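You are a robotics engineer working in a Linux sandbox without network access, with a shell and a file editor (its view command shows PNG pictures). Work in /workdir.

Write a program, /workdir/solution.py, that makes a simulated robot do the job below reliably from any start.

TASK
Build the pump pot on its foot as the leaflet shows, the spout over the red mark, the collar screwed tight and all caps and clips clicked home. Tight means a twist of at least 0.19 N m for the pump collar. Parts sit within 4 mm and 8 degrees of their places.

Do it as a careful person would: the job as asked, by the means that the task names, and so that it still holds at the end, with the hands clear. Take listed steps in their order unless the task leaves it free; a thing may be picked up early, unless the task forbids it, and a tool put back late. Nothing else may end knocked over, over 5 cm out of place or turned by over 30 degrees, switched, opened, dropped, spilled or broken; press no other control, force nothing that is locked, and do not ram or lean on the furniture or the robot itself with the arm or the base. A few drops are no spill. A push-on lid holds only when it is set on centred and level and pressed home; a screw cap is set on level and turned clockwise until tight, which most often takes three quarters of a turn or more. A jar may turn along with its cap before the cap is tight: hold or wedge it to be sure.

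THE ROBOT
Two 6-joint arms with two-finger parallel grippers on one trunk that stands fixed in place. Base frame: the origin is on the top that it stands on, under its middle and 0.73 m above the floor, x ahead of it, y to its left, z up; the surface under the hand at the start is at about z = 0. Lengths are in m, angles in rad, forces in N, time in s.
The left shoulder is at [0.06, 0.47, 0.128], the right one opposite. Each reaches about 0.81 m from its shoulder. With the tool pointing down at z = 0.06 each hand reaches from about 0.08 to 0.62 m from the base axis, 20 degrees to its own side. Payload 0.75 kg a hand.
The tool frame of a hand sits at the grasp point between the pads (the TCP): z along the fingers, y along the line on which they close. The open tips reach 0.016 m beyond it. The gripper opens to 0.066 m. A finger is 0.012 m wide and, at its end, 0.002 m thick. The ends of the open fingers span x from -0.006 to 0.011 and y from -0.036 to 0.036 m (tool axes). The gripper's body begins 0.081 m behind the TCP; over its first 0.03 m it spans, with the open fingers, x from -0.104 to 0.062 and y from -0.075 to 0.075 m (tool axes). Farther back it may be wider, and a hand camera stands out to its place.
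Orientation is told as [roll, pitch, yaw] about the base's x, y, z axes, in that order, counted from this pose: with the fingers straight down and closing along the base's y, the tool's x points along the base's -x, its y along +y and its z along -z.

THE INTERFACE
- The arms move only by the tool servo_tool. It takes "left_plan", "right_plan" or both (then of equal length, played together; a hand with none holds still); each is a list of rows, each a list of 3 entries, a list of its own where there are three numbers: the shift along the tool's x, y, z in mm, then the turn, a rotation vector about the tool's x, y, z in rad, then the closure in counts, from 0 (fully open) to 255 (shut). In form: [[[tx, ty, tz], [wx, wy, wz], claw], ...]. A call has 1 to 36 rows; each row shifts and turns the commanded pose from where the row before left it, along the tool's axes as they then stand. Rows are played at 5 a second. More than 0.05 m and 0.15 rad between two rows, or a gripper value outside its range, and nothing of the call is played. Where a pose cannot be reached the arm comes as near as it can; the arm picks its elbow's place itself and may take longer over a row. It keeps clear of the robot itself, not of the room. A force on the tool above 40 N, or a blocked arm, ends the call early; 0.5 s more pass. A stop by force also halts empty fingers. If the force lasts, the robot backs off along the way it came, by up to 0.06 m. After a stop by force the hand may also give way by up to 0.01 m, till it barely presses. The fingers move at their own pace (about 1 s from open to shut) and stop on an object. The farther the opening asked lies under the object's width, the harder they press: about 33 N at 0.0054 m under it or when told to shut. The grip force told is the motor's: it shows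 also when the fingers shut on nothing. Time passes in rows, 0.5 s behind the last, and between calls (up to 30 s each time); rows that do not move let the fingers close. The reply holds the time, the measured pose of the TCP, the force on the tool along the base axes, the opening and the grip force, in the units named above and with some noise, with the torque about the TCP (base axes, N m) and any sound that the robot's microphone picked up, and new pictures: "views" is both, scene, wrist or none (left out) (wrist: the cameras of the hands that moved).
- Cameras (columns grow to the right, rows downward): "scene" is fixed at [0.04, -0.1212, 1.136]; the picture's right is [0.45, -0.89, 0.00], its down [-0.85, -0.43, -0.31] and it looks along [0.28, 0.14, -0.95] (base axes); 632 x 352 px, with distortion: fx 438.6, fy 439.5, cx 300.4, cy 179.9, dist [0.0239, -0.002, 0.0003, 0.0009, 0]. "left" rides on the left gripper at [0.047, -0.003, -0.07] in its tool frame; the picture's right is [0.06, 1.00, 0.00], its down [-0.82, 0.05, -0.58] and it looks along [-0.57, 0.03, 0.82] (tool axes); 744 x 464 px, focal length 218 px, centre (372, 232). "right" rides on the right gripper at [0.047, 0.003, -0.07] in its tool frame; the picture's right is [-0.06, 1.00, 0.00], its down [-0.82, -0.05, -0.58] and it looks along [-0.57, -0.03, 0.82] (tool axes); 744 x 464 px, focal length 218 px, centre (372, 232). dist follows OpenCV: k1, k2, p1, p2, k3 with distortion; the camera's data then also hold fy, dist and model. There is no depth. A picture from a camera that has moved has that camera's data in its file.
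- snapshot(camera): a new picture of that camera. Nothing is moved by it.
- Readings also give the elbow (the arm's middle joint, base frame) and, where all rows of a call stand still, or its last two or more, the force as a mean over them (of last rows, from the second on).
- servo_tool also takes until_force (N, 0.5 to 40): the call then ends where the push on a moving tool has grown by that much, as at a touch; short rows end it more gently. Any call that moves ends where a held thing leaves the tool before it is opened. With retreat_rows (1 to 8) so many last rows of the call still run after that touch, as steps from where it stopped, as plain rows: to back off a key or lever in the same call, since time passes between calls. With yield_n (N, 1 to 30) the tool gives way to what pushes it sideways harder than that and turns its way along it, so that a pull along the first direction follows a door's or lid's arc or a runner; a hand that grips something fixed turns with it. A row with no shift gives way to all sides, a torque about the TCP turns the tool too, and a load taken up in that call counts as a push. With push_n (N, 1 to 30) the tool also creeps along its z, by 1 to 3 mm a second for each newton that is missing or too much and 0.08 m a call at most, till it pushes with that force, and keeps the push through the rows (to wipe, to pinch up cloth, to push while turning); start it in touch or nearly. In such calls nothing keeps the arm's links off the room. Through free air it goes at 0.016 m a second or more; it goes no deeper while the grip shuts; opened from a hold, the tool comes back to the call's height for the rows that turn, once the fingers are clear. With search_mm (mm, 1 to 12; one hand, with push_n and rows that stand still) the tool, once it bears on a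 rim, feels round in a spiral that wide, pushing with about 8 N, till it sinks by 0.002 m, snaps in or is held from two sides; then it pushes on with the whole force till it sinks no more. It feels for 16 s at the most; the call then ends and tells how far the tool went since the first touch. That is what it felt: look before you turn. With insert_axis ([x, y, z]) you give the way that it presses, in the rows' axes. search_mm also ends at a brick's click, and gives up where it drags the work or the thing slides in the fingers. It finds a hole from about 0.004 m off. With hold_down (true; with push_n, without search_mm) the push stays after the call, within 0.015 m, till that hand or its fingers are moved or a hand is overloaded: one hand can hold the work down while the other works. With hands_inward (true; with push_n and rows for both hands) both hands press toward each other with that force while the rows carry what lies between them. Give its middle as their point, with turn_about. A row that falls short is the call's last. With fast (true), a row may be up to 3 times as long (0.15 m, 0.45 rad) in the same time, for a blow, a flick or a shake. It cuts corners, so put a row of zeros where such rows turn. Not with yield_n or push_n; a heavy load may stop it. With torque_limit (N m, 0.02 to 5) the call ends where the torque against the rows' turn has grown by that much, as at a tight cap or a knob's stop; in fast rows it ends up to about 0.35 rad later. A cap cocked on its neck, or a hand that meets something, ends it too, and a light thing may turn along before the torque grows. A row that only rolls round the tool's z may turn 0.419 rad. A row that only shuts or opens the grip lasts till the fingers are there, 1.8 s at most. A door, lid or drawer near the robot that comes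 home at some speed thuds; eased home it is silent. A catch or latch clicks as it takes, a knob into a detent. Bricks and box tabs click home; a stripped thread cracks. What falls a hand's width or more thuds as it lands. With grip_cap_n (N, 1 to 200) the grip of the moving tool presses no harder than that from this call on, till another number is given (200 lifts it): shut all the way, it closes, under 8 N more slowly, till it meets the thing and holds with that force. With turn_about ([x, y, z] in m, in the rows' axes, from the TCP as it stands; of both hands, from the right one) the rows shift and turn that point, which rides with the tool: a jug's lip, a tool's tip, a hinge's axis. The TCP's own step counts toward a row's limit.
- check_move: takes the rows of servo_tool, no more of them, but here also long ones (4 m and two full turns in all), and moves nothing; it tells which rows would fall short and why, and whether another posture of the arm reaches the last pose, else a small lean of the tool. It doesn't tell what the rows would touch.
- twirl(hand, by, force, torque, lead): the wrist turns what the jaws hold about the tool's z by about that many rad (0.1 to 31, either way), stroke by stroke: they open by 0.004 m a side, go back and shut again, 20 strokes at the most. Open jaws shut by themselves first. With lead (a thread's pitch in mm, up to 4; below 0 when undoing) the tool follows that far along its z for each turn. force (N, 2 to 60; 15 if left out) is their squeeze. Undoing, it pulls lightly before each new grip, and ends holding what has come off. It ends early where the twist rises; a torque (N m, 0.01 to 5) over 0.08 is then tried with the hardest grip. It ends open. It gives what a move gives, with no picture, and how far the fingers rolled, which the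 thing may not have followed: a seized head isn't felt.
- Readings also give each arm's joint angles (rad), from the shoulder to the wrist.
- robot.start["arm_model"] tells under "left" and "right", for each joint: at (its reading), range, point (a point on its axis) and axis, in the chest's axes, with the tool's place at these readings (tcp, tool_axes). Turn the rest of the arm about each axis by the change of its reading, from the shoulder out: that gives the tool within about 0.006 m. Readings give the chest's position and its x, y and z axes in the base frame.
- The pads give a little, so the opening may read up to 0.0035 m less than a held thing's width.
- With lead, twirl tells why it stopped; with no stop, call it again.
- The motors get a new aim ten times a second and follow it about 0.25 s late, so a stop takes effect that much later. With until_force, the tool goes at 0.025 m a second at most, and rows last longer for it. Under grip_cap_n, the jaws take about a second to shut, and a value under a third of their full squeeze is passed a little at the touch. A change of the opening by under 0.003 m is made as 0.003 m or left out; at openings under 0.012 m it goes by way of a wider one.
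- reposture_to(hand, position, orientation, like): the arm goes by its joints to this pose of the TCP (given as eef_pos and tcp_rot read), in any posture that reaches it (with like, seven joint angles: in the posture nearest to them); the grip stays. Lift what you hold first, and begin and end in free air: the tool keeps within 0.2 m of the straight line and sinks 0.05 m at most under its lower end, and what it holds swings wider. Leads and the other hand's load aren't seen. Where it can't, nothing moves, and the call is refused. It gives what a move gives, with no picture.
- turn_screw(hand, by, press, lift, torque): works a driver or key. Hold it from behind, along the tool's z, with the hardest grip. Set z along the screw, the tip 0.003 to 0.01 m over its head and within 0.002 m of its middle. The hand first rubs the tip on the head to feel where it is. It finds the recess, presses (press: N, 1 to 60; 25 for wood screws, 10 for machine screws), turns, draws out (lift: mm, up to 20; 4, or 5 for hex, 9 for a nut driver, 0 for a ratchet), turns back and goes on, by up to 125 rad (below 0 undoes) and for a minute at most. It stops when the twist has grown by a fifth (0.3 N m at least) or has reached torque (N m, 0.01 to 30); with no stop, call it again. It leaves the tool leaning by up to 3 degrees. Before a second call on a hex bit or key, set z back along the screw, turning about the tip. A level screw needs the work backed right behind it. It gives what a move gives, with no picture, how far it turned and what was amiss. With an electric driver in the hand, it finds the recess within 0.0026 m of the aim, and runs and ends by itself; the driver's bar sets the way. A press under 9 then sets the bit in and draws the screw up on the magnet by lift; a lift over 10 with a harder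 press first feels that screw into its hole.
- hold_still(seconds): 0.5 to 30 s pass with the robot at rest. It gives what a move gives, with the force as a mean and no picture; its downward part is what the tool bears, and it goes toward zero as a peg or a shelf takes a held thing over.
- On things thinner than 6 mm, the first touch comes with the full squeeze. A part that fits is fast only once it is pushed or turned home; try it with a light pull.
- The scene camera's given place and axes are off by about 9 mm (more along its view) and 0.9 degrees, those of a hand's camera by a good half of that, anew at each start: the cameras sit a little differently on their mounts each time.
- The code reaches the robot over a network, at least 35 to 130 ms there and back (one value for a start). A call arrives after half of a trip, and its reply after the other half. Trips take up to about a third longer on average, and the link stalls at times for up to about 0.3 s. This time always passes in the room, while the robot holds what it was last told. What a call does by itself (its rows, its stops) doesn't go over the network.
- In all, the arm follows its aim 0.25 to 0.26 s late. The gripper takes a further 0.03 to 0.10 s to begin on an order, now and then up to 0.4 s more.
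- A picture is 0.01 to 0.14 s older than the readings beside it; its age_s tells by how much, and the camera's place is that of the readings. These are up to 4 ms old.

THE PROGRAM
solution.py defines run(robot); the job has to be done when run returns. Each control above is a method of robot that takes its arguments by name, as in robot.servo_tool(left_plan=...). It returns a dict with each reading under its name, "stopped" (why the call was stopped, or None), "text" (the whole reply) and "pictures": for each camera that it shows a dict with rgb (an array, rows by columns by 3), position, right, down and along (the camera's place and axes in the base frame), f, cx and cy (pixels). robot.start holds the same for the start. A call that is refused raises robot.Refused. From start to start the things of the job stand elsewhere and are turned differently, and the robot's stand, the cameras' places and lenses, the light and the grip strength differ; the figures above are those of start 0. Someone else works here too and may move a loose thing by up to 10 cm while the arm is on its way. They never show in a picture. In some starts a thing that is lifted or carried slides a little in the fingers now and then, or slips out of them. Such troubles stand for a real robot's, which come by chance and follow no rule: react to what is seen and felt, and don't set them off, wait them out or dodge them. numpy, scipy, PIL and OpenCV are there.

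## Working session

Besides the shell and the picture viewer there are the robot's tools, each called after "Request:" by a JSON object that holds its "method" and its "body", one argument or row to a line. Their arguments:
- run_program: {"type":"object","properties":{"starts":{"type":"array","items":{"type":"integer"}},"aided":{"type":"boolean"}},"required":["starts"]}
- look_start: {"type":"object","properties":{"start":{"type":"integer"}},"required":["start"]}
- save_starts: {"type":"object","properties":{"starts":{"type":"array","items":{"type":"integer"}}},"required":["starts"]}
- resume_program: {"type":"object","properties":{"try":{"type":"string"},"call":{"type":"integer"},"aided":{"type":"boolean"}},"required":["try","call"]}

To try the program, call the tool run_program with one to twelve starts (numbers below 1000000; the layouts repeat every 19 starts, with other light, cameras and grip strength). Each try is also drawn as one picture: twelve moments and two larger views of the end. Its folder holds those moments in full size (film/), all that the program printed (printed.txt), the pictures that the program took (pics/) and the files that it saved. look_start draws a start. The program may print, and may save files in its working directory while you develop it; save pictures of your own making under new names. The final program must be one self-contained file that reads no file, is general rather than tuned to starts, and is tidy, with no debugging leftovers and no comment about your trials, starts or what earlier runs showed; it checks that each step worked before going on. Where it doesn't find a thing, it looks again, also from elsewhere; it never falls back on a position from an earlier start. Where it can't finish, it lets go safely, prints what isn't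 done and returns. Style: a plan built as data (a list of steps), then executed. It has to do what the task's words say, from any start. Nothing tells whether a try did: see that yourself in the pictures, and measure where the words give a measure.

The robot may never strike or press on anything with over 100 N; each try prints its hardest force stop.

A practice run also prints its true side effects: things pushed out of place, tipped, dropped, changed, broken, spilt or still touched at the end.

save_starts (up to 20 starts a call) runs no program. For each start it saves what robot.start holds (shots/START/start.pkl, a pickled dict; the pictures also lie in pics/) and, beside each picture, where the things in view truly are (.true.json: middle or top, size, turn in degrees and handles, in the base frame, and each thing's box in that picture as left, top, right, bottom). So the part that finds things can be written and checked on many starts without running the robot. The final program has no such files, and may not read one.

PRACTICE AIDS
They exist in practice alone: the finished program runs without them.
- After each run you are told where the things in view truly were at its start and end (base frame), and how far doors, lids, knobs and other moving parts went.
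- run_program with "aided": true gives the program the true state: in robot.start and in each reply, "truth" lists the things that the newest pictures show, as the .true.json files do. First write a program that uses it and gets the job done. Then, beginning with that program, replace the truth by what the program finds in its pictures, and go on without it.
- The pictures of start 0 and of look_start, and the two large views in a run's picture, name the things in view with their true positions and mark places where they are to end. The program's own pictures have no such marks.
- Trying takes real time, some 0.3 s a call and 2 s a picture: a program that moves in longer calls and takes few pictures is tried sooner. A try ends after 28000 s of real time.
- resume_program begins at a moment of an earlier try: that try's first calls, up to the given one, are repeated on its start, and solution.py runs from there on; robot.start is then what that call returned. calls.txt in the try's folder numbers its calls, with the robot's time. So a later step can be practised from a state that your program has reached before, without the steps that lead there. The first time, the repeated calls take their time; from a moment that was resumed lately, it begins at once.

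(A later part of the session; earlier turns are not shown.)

```bash
pkill -f 'sleep 5100'; rm -f /workdir/STOP; cd /workdir; wc -l src/*; cat src/s7_job.py
```

```text
   114 src/dbg.py
   215 src/s1_geom.py
   139 src/s2_parts.py
   199 src/s3_see.py
   231 src/s4_arm.py
   311 src/s5_plan.py
   569 src/s6_survey.py
   592 src/s7_job.py
  2370 total


# ---------------------------------------------------------------- the job

@dataclass(eq=False)
class Step:
    action: str
    part: str = ""
    on: str = ""            # the part of the pot that it is centred by
    height: float = 0.0     # of its underside in the finished pot
    entry: float = 0.0      # how far above that it first meets the pot
    lift: float = 0.0       # how far above that it has to be carried, if farther
    let_go: float = 0.0     # how far above that the fingers have to let it go
    short: float = 1.0      # the most that it may stop short of that and still be in
    rim: float = 0.0        # the height that the fingertips stay above, so as not to wedge in a rim
    press: float = 0.0      # the most force that it is pressed with to click home
    offset: float = 0.0     # of its place, from the axis toward the red mark
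    aside: float = 0.0      # how far from the side it is brought in
    play: tuple = (0.001, 0.001)        # how far it may be off along its x and y and still go in


PLAN = [
    Step("survey"),
    Step("fit", "ball ring", "foot", 0.008, entry=0.008),
    Step("fit", "bottom pan", "foot", 0.016, entry=0.016),
    Step("fit", "pivot cap", "bottom pan", 0.020, entry=0.012, press=25),
    Step("fit", "liner seat", "bottom pan", 0.020, entry=0.016),
    Step("fit", "glass liner", "bottom pan", 0.038, entry=0.008),
    Step("fit", "steel jacket", "bottom pan", 0.020, entry=0.024, lift=0.152),
    Step("press", "steel jacket", "bottom pan", 0.020, press=18),
    Step("fit", "trim band", "steel jacket", 0.044, entry=0.107, let_go=0.102, rim=0.154),
    Step("fit", "neck seal", "glass liner", 0.151, entry=0.0225, let_go=0.018, rim=0.1731),
    Step("fit", "shoulder", "steel jacket", 0.141, entry=0.0125, lift=0.036, press=32),
    Step("fit", "riser tube", "shoulder", 0.052, entry=0.119, lift=0.171, let_go=0.054, rim=0.226),
    Step("measure", "shoulder"),
    Step("fit", "spout", "shoulder", 0.1635, entry=0.0095, press=25, offset=0.0563, play=(0.001, 0.003)),
    Step("fit", "bellows", "shoulder", 0.186, entry=0.0375, let_go=0.0205, rim=0.2265),
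    Step("fit", "spring", "shoulder", 0.1895, entry=0.025, lift=0.034, let_go=0.012, play=(0.0014, 0.0014)),
    Step("fit", "push plate", "shoulder", 0.216, entry=0.007),
    Step("fit", "collar", "shoulder", 0.218, entry=0.015, lift=0.027, short=0.004),
    Step("screw", "collar", "shoulder", 0.212),
    Step("fit", "press cap", "collar", 0.236, entry=0.008, press=27),
    Step("measure", "shoulder"),
    Step("fit", "handle", "shoulder", 0.1635, entry=0.0135, press=30, aside=0.05, play=(0.0006, 0.0016)),
    Step("align", "handle"),
]

ATTEMPTS = 9            # at one step
PATIENCE = 3300         # the time after which a step that has failed is not begun anew
PECKS = 7               # how often a part feels for its place in one round
HOVER = 0.015           # how far over the pot a part is held for a look
THREAD = 0.003 / (2 * np.pi)
DRAG = 2.5              # the force that a hand reads as it goes down through free air


class Guesses:
    """Where a place that is felt for may lie, as offsets from where it is seen, and how likely each is."""

    def __init__(self, play, heading, spread):
        """The spread says how far it may be off along the heading and across it."""
        self.offsets, self.play = (np.array(list(np.ndindex(25, 25))) - 12) * 0.0005, np.array(play)
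        self.odds = (1 + norm(self.offsets @ turn(Z, heading)[:2, :2] / spread) ** 2) ** -3

    def chances(self, offsets):
        return np.exp(-0.5 * norm((offsets[..., None, :] - self.offsets) / self.play) ** 2)

    def best(self):
        return self.offsets[(self.chances(self.offsets) @ self.odds).argmax()]

    def missed(self, offset):
        self.odds *= 1 - 0.5 * self.chances(offset)


class Job:
    def __init__(self, robot):
        self.scene = Scene([Arm(robot, side) for side in ("left", "right")])
        self.eyes = Eyes(self.scene)
        self.failures = 0       # in the step at hand

    def clicks_owed(self, step):
        """How many clicks are still to be heard for the steps up to this one."""
        return sum(one.press > 0 for one in PLAN[:PLAN.index(step) + 1]) - sum(arm.clicks for arm in self.scene.arms)

    # ---- taking and letting go

    def confirm(self, name, hold, spread, least):
        """Measures a part from the hand that is coming for it; gives the tool's pose at the grasp, and the view."""
        scene, before, view = self.scene, self.scene.at[name], self.eyes.look(hold.arm)
        found = self.eyes.locate(name, [view], spread)
        if found.quality < least / (1 + self.failures) or norm((found.T - before)[:3, 3]) > 0.008:
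            scene.doubts.add(name)
            raise Trouble(f"the {name} is not where it was")
        scene.doubts.discard(name)
        round_part = PARTS[name].spins > 2 and not PARTS[name].keyed
        scene.at[name] = found.T @ turn(Z, -yaw_of(inv(before) @ found.T) * round_part)
        return scene.at[name] @ hold.alike @ hold.grasp, view

    def approach(self, name, hold, spread):
        """Brings the open fingers round a part, by two close looks at it; gives the tool's pose there."""
        arm, scene = hold.arm, self.scene
        arm.jaws(opening_for(hold.width, hold.room))
        scene.go(arm, arm.reach(scene.at[name] @ hold.alike @ hold.grasp @ shift(z=-BACK_OFF)))
        T, view = self.confirm(name, hold, spread, SURE)
        self.eyes.review(view, name)
        if any(norm((scene.at[other] - T)[:2, 3]) < 0.25 for other in scene.doubts) and not self.failures:
            raise Trouble(f"something near the {name} has been moved")
        arm.glide(T @ shift(z=-0.022))
        arm.settle(T @ shift(z=-0.022), within=0.0015)
        T, _ = self.confirm(name, hold, spread / 2, 0.7 * SURE)
        arm.glide(T @ shift(z=-0.004), 0.25)
        arm.nudge(T @ shift(z=-0.002))
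        arm.settle(T, within=0.0008, upright=0.7)
        if norm((arm.tool() - T)[:3, 3]) > 0.005:
            scene.doubts.add(name)
            arm.barred.append(arm.q)
            raise Trouble(f"the fingers do not get round the {name}")
        return T

    def holds_well(self, view):
        """Measures the held part; tells whether it shows in the hand and has not slid far in the fingers."""
        pinch = apply(self.scene.held[view.arm][1], PAD)
        seen = self.eyes.measure_hold(view) > 0.38 - 0.06 * self.failures
        return seen and norm(apply(self.scene.held[view.arm][1], PAD) - pinch) < 0.009 + 0.002 * self.failures

    def take(self, name, hold):
        arm, scene = hold.arm, self.scene
        scene.park(scene.other(arm))
        T = self.approach(name, hold, ON_TABLE)
        scene.held[arm] = name, inv(scene.at.pop(name) @ hold.alike) @ arm.tool()
        arm.jaws(0, PARTS[name].squeeze)
        if abs(arm.width - hold.width) > 0.0045:
            self.let_go(arm)
            scene.doubts.add(name)
            raise Trouble(f"the fingers do not close on the {name} as they should")
        arm.glide(shift(z=PARTS[name].rise) @ T, 0.2)
        arm.glide(scene.way_out(arm), 0.25)
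        if not self.holds_well(self.eyes.look(arm)):
            arm.glide(shift(z=max(PARTS[name].rise, 0.024)) @ T, 0.25)
            self.lower(arm, T, PAD, 4, 0.0, 0.004)
            self.let_go(arm)
            scene.doubts.add(name)
            raise Trouble(f"the {name} does not sit right in the hand")

    def let_go(self, arm):
        """Eases off, opens the fingers and draws them back as far as the arm reaches."""
        arm.relax()
        gripped, opening = arm.width, opening_for(arm.width, 0.008)
        arm.jaws(opening)
        for _ in range(3):
            if arm.width < opening - 0.003 and arm in self.scene.held:      # the fingers are hemmed in: out with them
                arm.jaws(gripped - 0.003)
                arm.glide(shift(z=0.004) @ arm.tool(), 0.2)
                arm.jaws(opening)
        if arm.width < opening - 0.003:
            arm.jaws((gripped + arm.width) / 2)
        if arm in self.scene.held:
            name, grasp = self.scene.held.pop(arm)
            self.scene.at[name] = arm.tool() @ inv(grasp)
        for back in (BACK_OFF, 0.04, 0.025, 0.012):
            with suppress(NoWay):
                return arm.glide(arm.tool() @ shift(z=-back), 0.3)

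    def lower(self, arm, T, point, force, until=-0.01, free=1.0):
        """Brings the tool straight down toward T, till a click, a push of that force, or the height until.

        Heights are those of a point in the tool's frame, over where it lies at T; above the height free it is in
        free air. It gives the height that is left.
        """
        def height():
            return (apply(arm.tool(), point) - apply(T, point))[2]

        push, clicks, wanted = 0.0, arm.clicks, height()
        for _ in range(100):
            before = height()
            if before < until + 0.0007 or push > force + 12 or arm.clicks != clicks:
                break
            stride = 0.0015 if abs(before - free) < 0.004 else 0.003
            wanted = max(min(wanted, before) - stride, before - 0.003, until)
            arm.nudge(shift(z=wanted) @ T, 0.35 * (wanted > free),
                      arm.give(apply(arm.tool(), point), [0, 0, 0, 0, 0, -push]))
            felt = arm.force[2] - DRAG
            if felt > force + (0 if before - height() < 0.0008 else 4):
                break
            push += (height() - wanted) * (1000 if min(felt, force - 7) > 3 else 400 * (wanted <= free))
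        return height()

    def lower_part(self, arm, goal, *limits):
        grasp = self.scene.held[arm][1]
        return self.lower(arm, goal @ grasp, inv(grasp)[:3, 3], *limits)

    def put_down(self, arm, spots=()):
        """Sets the held part on the table: at one of the given spots if it can, else at a free one."""
        scene = self.scene
        name, grasp = scene.held[arm]
        hanging = turn(Y, np.pi) @ inv(grasp)       # the last resort: as it hangs under the hand
        hanging[2, 3] += max(-apply(hanging, PARTS[name].shape.points)[:, 2].min(), 0.02)
        for spot in [*spots, *(spot for rest in (*PARTS[name].rests, hanging) for spot in scene.free_spots(name, rest, 25))]:
            with suppress(NoWay):
                spot = scene.turned_to_suit(arm, spot, UP * RISE)
                scene.go(arm, arm.reach(shift(z=RISE) @ spot @ grasp))
                break
        else:
            raise Trouble(f"there is no place to put the {name} down")
        self.eyes.measure_hold(self.eyes.look(arm))
        arm.glide(shift(z=0.008) @ spot @ scene.held[arm][1], 0.25)
        self.lower_part(arm, spot, 3, -0.006, 0.004)
        self.let_go(arm)
        scene.at[name] = shift(*(scene.at[name] - spot)[:2, 3]) @ spot
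        found = self.eyes.locate(name, [self.eyes.look(arm)], ON_TABLE)
        if found.quality > SURE:
            scene.at[name] = found.T
        else:
            scene.doubts.add(name)

    # ---- building

    def place_of(self, step):
        at = self.scene.at
        yaw = yaw_of(at["shoulder" if step.on == "shoulder" else "foot"])
        return shift(*at[step.on][:2, 3], step.height) @ turn(Z, yaw) @ shift(y=-step.offset)

    def sight(self, arm, step, known):
        """Measures the held part and the pot in one picture."""
        view = self.eyes.look(arm)
        if not self.holds_well(view) and not PARTS[step.part].tippy:
            self.put_down(arm)
            raise Trouble(f"the {step.part} has shifted in the hand")
        if self.failures and step.on == "glass liner" and self.eyes.leans(step.on, view):
            self.put_down(arm)
            raise Trouble(f"the {step.on} has come to lean")
        found = self.eyes.locate_pot(step.on, view, known)
        if found.quality > 0.5 * SURE and found.count > 30:
            self.scene.place_pot(step.on, found.T)
        elif found.count > 100 * (1 + self.failures):
            raise Trouble("the pot is not where it was")

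    def peck(self, arm, step, goal):
        """Feels for the held part's place at the goal, and presses it home there; tells whether it is in."""
        grasp, entry, owed = self.scene.held[arm][1], step.entry - step.let_go, self.clicks_owed(step)
        arm.settle(shift(z=entry + 0.005) @ goal @ grasp, inv(grasp)[:3, 3], 0.6 * min(step.play), 4)
        lowest = 0.0 if step.let_go else -0.01
        if step.rim:
            lowest = step.rim - apply(goal @ grasp, FINGER_ENDS)[:, 2].min()
        left = self.lower_part(arm, goal, 4, lowest, entry)
        if left > (0.55 * entry if step.press else max(min(entry - 0.004, step.short), lowest + 0.001)):
            return False
        if step.rim and left < lowest - 0.0013:
            arm.nudge(shift(z=lowest + 0.0003) @ goal @ grasp, 0)
        if step.press:
            for _ in range(3):      # a press on the pot's axis also brings home what lies under the part
                if self.clicks_owed(step) >= (owed if step.offset else min(owed, 1)):
                    self.lower_part(arm, goal, step.press)
            return self.clicks_owed(step) < owed
        if left > 0.004 and not step.let_go:
            self.lower_part(arm, goal, 11, 0.001)
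        return True

    def insert(self, arm, step, way):
        """Carries the held part over the pot and feels it into its place; if that fails, with the other hand watching."""
        scene, entry, top = self.scene, step.entry - step.let_go, way[2]
        known, spun = scene.at[step.on], shift(z=step.let_go)

        def goal(offset=()):
            return self.place_of(step) @ spun @ shift(*offset)

        def tool(height, x=0.0, y=0.0, offset=()):
            return shift(x, y, height) @ goal(offset) @ scene.held[arm][1]

        scene.park(scene.other(arm))
        spun = inv(self.place_of(step)) @ scene.turned_to_suit(arm, goal(), way)
        if norm((arm.tool() - tool(0))[:2, 3]) > 0.02:
            scene.go(arm, arm.reach(tool(top, *way[:2])))
            self.sight(arm, step, known)
            if step.aside:
                self.eyes.watch(arm, step.on, known)
                scene.park(scene.other(arm))
                arm.glide(tool(top, *way[:2]), 0.3)
            if step.aside or step.lift > step.entry:
                arm.glide(tool(top), 0.3)
                arm.settle(tool(top), inv(scene.held[arm][1])[:3, 3], 0.001, 3)
        doubtful = step.aside or step.lift or self.failures
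        for watched in [True] if step.aside else [False, True]:
            eye = (scene.held[arm][1] @ arm.lens())[:, 3]
            spread = np.array((0.001, 0.002) if watched else (0.0028, 0.0015)) * (1 + self.failures / 4)
            guesses = Guesses(step.play, np.arctan2(eye[1], eye[0]), spread)
            for count in range(PECKS):
< truncated lines 297-302 >
...=offset), 0.25)
                if watched:
                    self.eyes.watch(arm, step.on, known)
                if self.peck(arm, step, goal(offset)):
                    return
                stop = (inv(goal()) @ arm.tool() @ inv(scene.held[arm][1]))[:3, 3]
                guesses.missed(offset)
                guesses.missed(stop[:2])
                doubtful = count % 3 == 0 or abs(stop[2] - entry) > 0.004
                if count and stop[2] > entry + 0.004:
                    break
        arm.glide(tool(entry + HOVER), 0.3)
        scene.park(scene.other(arm))
        arm.glide(tool(top), 0.3)
        raise Trouble(f"the {step.part} does not go into its place")

    def set_on(self, arm, step, way):
        """Sets the held part in its place, lets it go and checks it; tells whether the hand had room for that."""
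        scene = self.scene
        try:
            self.insert(arm, step, way)
        except NoRoom:
            return False
        except Trouble:
            scene.doubts.add("foot")
            raise
        if step.press:
            del scene.held[arm]
            scene.add_to_pot(step.part, self.place_of(step))
        scene.park(scene.other(arm))
        self.let_go(arm)
        if not step.press:
            self.check_home(step, arm)
        return True

    def bring_fingers(self, arm, on, end, tip, over):
        """Brings the shut fingers to that far over a pose by the pot; gives the pose as the hand's camera finds it."""
        scene = self.scene
        arm.jaws(0.001)
        scene.go(arm, arm.reach(shift(z=over) @ end @ shift(z=-0.03)))
        found = self.eyes.locate(on, [self.eyes.look(arm)], ON_POT)
        if found.quality > SURE:
            end = shift(*(found.T - scene.at[on])[:2, 3]) @ end
        arm.glide(shift(z=over) @ end, 0.25)
        arm.settle(shift(z=over) @ end, tip)
        return end

    def withdraw_fingers(self, arm):
        arm.glide(shift(z=0.005) @ arm.tool() @ shift(z=-BACK_OFF), 0.3)
        arm.jaws(0.04)

    def ease_down(self, step):
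        """Presses on the high side of a part that has caught on its way down; gives the arm that did it."""
        scene, profile = self.scene, PARTS[step.part].shape.profile
        T, bore, choices = scene.at[step.part], profile[:, 0].min(), []
        side, lean, heading, roll, out = RANDOM.uniform((-1, -0.6, -1, -np.pi, 0), (1, 1.1, 1, np.pi, 0.012), (2000, 5)).T
        sides = turn(Z, np.arctan2(-T[1, 2], -T[0, 2]) + side * (0.6 if bore else np.pi))
        tools = sides @ turn(Z, heading) @ turn(Y, np.pi + lean) @ turn(Z, roll)
        inward = (tools[:, :3, 0] * sides[:, :3, 0]).sum(1) < 0
        corners = np.where(inward[:, None], (0.0083, 0, 0.016), (-0.0021, 0, 0.016))
        spots = scene.at[step.on][:3, 3] + sides[:, :3, 0] * np.maximum(bore + 0.0012, out)[:, None]
        spots[:, 2] = max(T[2, 3] - 0.012, step.height + 0.001) + profile[:, 1].max()
        tools[:, :3, 3] = spots - (tools[:, :3, :3] @ corners[..., None])[..., 0]
        start = T[2, 3] + profile[:, 0].max() * tilt_of(T) + profile[:, 1].max() + 0.01 - spots[0, 2]
        for arm in scene.arms:
            costs = scene.rate(arm, tools, 0.002, UP * start, scene.things([step.part]), 0.001)
            costs += 0.7 * side ** 2 + lean ** 2 + 2 * (lean < 0)
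            choices += [(costs[k], arm, tools[k], corners[k]) for k, in best_of(costs, 1)]
        if not choices:
            raise Trouble(f"no finger gets at the {step.part}")
        _, arm, end, corner = min(choices, key=lambda choice: choice[0])
        scene.park(scene.other(arm))
        self.lower(arm, self.bring_fingers(arm, step.on, end, corner, start), corner, 7, 0.0, start - 0.008)
        self.withdraw_fingers(arm)
        return arm

    def check_home(self, step, arm):
        """Sees to it that a part sits in its place, with pictures from other sides where one leaves a doubt."""
        scene, name = self.scene, step.part
        views = [self.eyes.look(arm)]
        self.eyes.review(views[0], name)
        for count in range(18):
            goal = self.place_of(step)
            found = self.eyes.measure_seat(name, goal, step.entry, views)
            seen = found.quality > (SURE if len(views) == 1 else 0.7 * SURE) and len(views) > (found.match < 0.6)
            if seen and abs(found.T - goal)[:3, 3].max() < 0.0035 and tilt_of(found.T) < 0.12:
                return scene.add_to_pot(name, shift(*found.T[:2, 3], step.height) @ turn(Z, yaw_of(found.T)))
            if len(views) < 3:
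                scene.at[name] = found.T if seen else goal
                views.append(self.eyes.look_at(PARTS[name].shape, scene.at[name], views, [name]))
            elif seen and step.let_go and (found.T[2, 3] + PARTS[name].shape.profile[:, 0].min() * np.sin(tilt_of(found.T))
                                           < step.height + step.entry - 0.0015):        # it is on, but wedged
                views = [self.eyes.look(self.ease_down(step))]
            elif not seen and count < 3:        # the pot may have been moved
                scene.doubts.add("foot")
                self.eyes.find_again("foot")
                views = [self.eyes.look_at(PARTS[name].shape, self.place_of(step), [], [name])]
            else:
                break
        if not seen:
            scene.doubts.add(name)
        raise Trouble(f"the {name} does not sit in its place")

    # ---- the steps

    def survey(self, _):
        self.eyes.survey(self.eyes.look_round(self.scene.arms))

    def measure(self, _):
        self.eyes.measure_pot()

    def fit(self, step):
        scene, name, stages = self.scene, step.part, []
        for before in PLAN[:PLAN.index(step)]:
            if before.action == "fit" and before.part not in scene.pot:
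                self.fit(before)
        if PARTS[name].grooved and name in scene.at:
            self.eyes.tell_ends(name)
        for _ in range(7):
            if name in scene.pot:
                return
            goal, stop = shift(z=step.let_go) @ self.place_of(step), None
            ways = {arm: goal[:3, 1] * step.aside * np.sign(apply(inv(goal), arm.shoulder)[1])
                    + UP * (max(step.lift, step.entry) - step.let_go + HOVER) for arm in scene.arms}
            if not scene.held:
                wanted = scene.lying_on(name) or name
                if PARTS[wanted].keyed and not PARTS[wanted].key:
                    self.eyes.tell_sides(wanted)
                if wanted == name:
                    hold, stop = scene.next_move(name, stages, goal, ways)
                else:
                    hold, stop = scene.next_move(wanted, [])
                self.take(wanted, hold)
            (arm, (wanted, _)), = scene.held.items()
            if wanted == name and stop is None and self.set_on(arm, step, ways[arm]):
                return
            self.put_down(arm, [] if stop is None else [stop])
        raise Trouble(f"no hand can bring the {name} to its place")

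    def press(self, step):
        """Lays the shut fingers of both hands across the jacket's rim, on opposite sides, and presses till it clicks."""
        scene, tip, owed = self.scene, np.array([0.003, 0, 0.016]), self.clicks_owed(step)
        if owed < 1 or self.failures > 1:       # failing that, the shoulder presses it home
            return
        lean, heading = RANDOM.uniform((0.95, -0.7), (1.2, 0.7), (30, 2)).T
        leaning = turn(Z, heading) @ turn(Y, np.pi + lean) @ turn(Z, np.arange(30) * np.pi) @ shift(*-tip)
        sides = scene.at[step.part] @ turn(Z, np.arange(24) * np.pi / 12)[:, None]
        tools = sides @ shift(0.043, 0, PARTS[step.part].shape.high[2] + 0.005) @ leaning
        costs = [scene.rate(arm, tools, 0.002, UP * 0.02, scene.things([step.part])) + heading ** 2 - 2 * lean
                 for arm in scene.arms]
        pairs = best_of(costs[0].min(1) + np.roll(costs[1].min(1), 12), 1)
        if not pairs:
            raise Trouble(f"the hands have no room to press the {step.part} home")
        for arm in scene.arms:
            scene.park(arm)
        ends = {arm: self.bring_fingers(arm, step.part, tools[side, cost[side].argmin()], tip, 0.012)
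                for arm, cost, side in zip(scene.arms, costs, (pairs[0][0], pairs[0][0] - 12))}
        for force, arm in zip(step.press * np.array([0.25, 0.5, 0.75, 0.9, 1, 1]), scene.arms * 3):
            if self.clicks_owed(step) == owed:
                self.lower(arm, ends[arm], tip, force, -0.008, 0.004)
        for arm in scene.arms:
            arm.relax()
        for arm in scene.arms:
            self.withdraw_fingers(arm)
        if self.clicks_owed(step) >= owed:
            raise Trouble(f"the {step.part} does not click home")

    def screw(self, step):
        """One hand holds the tower of the pot; the other turns the collar stroke by stroke till it is tight."""
        scene = self.scene
        holding, turning = scene.screwing_holds()
        helper, arm = holding.arm, turning.arm
        scene.park(arm)
        self.approach("shoulder", holding, ON_POT)
        helper.jaws(0)
        self.approach("collar", turning, ON_POT)
        collar, turned, twists, tight = scene.at["collar"], 0.0, [], False

        def tool_at(angle):
            sunk = np.clip(THREAD * turned, 0, max(collar[2, 3] - step.height, 0))
            return shift(z=-sunk) @ collar @ turn(Z, -angle) @ turning.grasp

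        while not tight and turned < 10 * np.pi:
            arm.jaws(0)
            angle, rise = 0.0, np.zeros(1)
            while angle < STROKE * np.pi / 12 and not tight:
                stride = 0.14 if rise[-1] < 0.14 else 0.035
                angle, turned = angle + stride, turned + stride
                arm.nudge(tool_at(angle), 0, arm.give(collar[:3, 3], [0, 0, 0, 0, 0, -3 - 2 * self.failures]))
                twists.append(-arm.torque @ arm.tool()[:3, 2])
                rise = np.array(twists) - min(np.percentile(twists, 30), 0.15)
                tight = len(rise) > 1 and rise[-2:].min() > 0.42 or len(rise) > 16 and rise[-16:].min() > 0.24
            arm.relax()
            arm.jaws(FULL_OPEN)
            if not tight:
                arm.travel([arm.reach(tool_at(back)) for back in np.linspace(angle, 0, 7)[1:]])
                arm.settle(tool_at(0), within=0.0012, tries=3)
        log('screwed', turned, np.round(twists, 2).tolist())  # DEV
        self.let_go(arm)
        self.let_go(helper)
        if not tight:
            raise Trouble("the collar does not get tight")
        self.check_home(step, arm)

    def align(self, step):
        """Turns the pot on its foot, by the handle, till the spout is over the red mark."""
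        scene, eyes = self.scene, self.eyes
        for _ in range(4):
            views = []
            for name in ("foot", "shoulder", "foot"):
                views.append(eyes.look_at(PARTS[name].marks, scene.at[name], views, [name]))
            for name in ("foot", "shoulder", step.part):
                found = eyes.locate(name, views, ON_POT * [1, 1, 3, 1, 1, 1])
                if found.quality < 0.5 * SURE:
                    scene.doubts.add("foot")
                    raise Trouble(f"the {name} is not to be seen")
                scene.at[name] = found.T
            error = yaw_of(inv(scene.at["shoulder"]) @ scene.at["foot"])
            log('align error', np.degrees(error))  # DEV
            if abs(error) < 0.03:
                return
            scene.at[step.part] = scene.at["shoulder"] @ shift(z=(scene.at[step.part] - scene.at["shoulder"])[2, 3])
            hold = min((scene.best_hold(step.part, arm, scene.rate_grasps(arm, step.part, scene.at[step.part], UP * 0, ROOMY))
                        for arm in scene.arms), key=lambda hold: hold.cost)
            scene.park(scene.other(hold.arm))
            self.approach(step.part, hold, ON_POT)
            hold.arm.jaws(0)
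            axis = shift(*scene.at["shoulder"][:2, 3])
            swing = axis @ turn(Z, np.clip(error, -0.5, 0.5)) @ inv(axis)
            T = swing @ hold.arm.tool()
            hold.arm.glide(T, 0.2)
            hold.arm.settle(T, tries=3)
            self.let_go(hold.arm)
            for name in ("shoulder", "spout", step.part):
                scene.at[name] = swing @ scene.at[name]
        raise Trouble("the spout does not stay over the red mark")

    # ---- when something goes wrong

    def recover(self):
        """Takes the hands out of whatever they were in the midst of, and the empty ones out of the way."""
        scene = self.scene
        for arm in scene.arms:
            if arm in scene.held and arm.width < EMPTY:
                name, grasp = scene.held.pop(arm)
                scene.at[name] = shift(*(arm.tool() @ inv(grasp))[:2, 3])
                scene.doubts.add(name)
            with suppress(Trouble):
                if scene.clearance(arm, arm.q[None], scene.load(arm)) > 0.01:
                    continue
                if arm in scene.held:
                    arm.glide(shift(z=0.03) @ arm.tool(), 0.25)
                else:
                    self.let_go(arm)
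        for arm in scene.arms:
            with suppress(Trouble):
                if arm not in scene.held:
                    scene.park(arm)

    def carry_out(self, step):
        """Does a step, with new attempts after a trouble; tells whether it is done."""
        self.scene.slack = 0.0
        for arm in self.scene.arms:
            arm.barred.clear()
        for attempt in range(ATTEMPTS):
            self.failures = min(attempt, 5)
            try:
                for name in sorted(self.scene.doubts, key=lambda name: (name != "foot", name)):
                    if not self.eyes.find_again(name) and name in self.scene.pot + [step.part]:
                        raise Trouble(f"the {name} is nowhere to be seen")
                    self.scene.doubts.discard(name)
                getattr(self, step.action)(step)
                return True
            except (Trouble, ValueError, LookupError) as trouble:       # also where too little shows to reckon with
                print(f"{step.action} {step.part}: {trouble}")
                self.recover()
            if max(arm.clock for arm in self.scene.arms) > PATIENCE:
                break
        return False

    def finish(self):
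        """Puts down what a hand still holds, and takes the hands away."""
        for arm in self.scene.arms:
            with suppress(Trouble):
                if arm in self.scene.held:
                    self.put_down(arm)
                self.scene.park(arm)


def run(robot):
    job = Job(robot)
    left = list(PLAN)
    while left and job.carry_out(left[0]):
        left.pop(0)
    job.finish()
    if left:
        print("Not done: " + ", ".join(f"{step.action} {step.part}".strip() for step in left))
    elif job.clicks_owed(PLAN[-1]) > 0:
        print("Not done: the pot is put together, but one of its clips may not be home.")
    else:
        print("The pump pot is built.")
```

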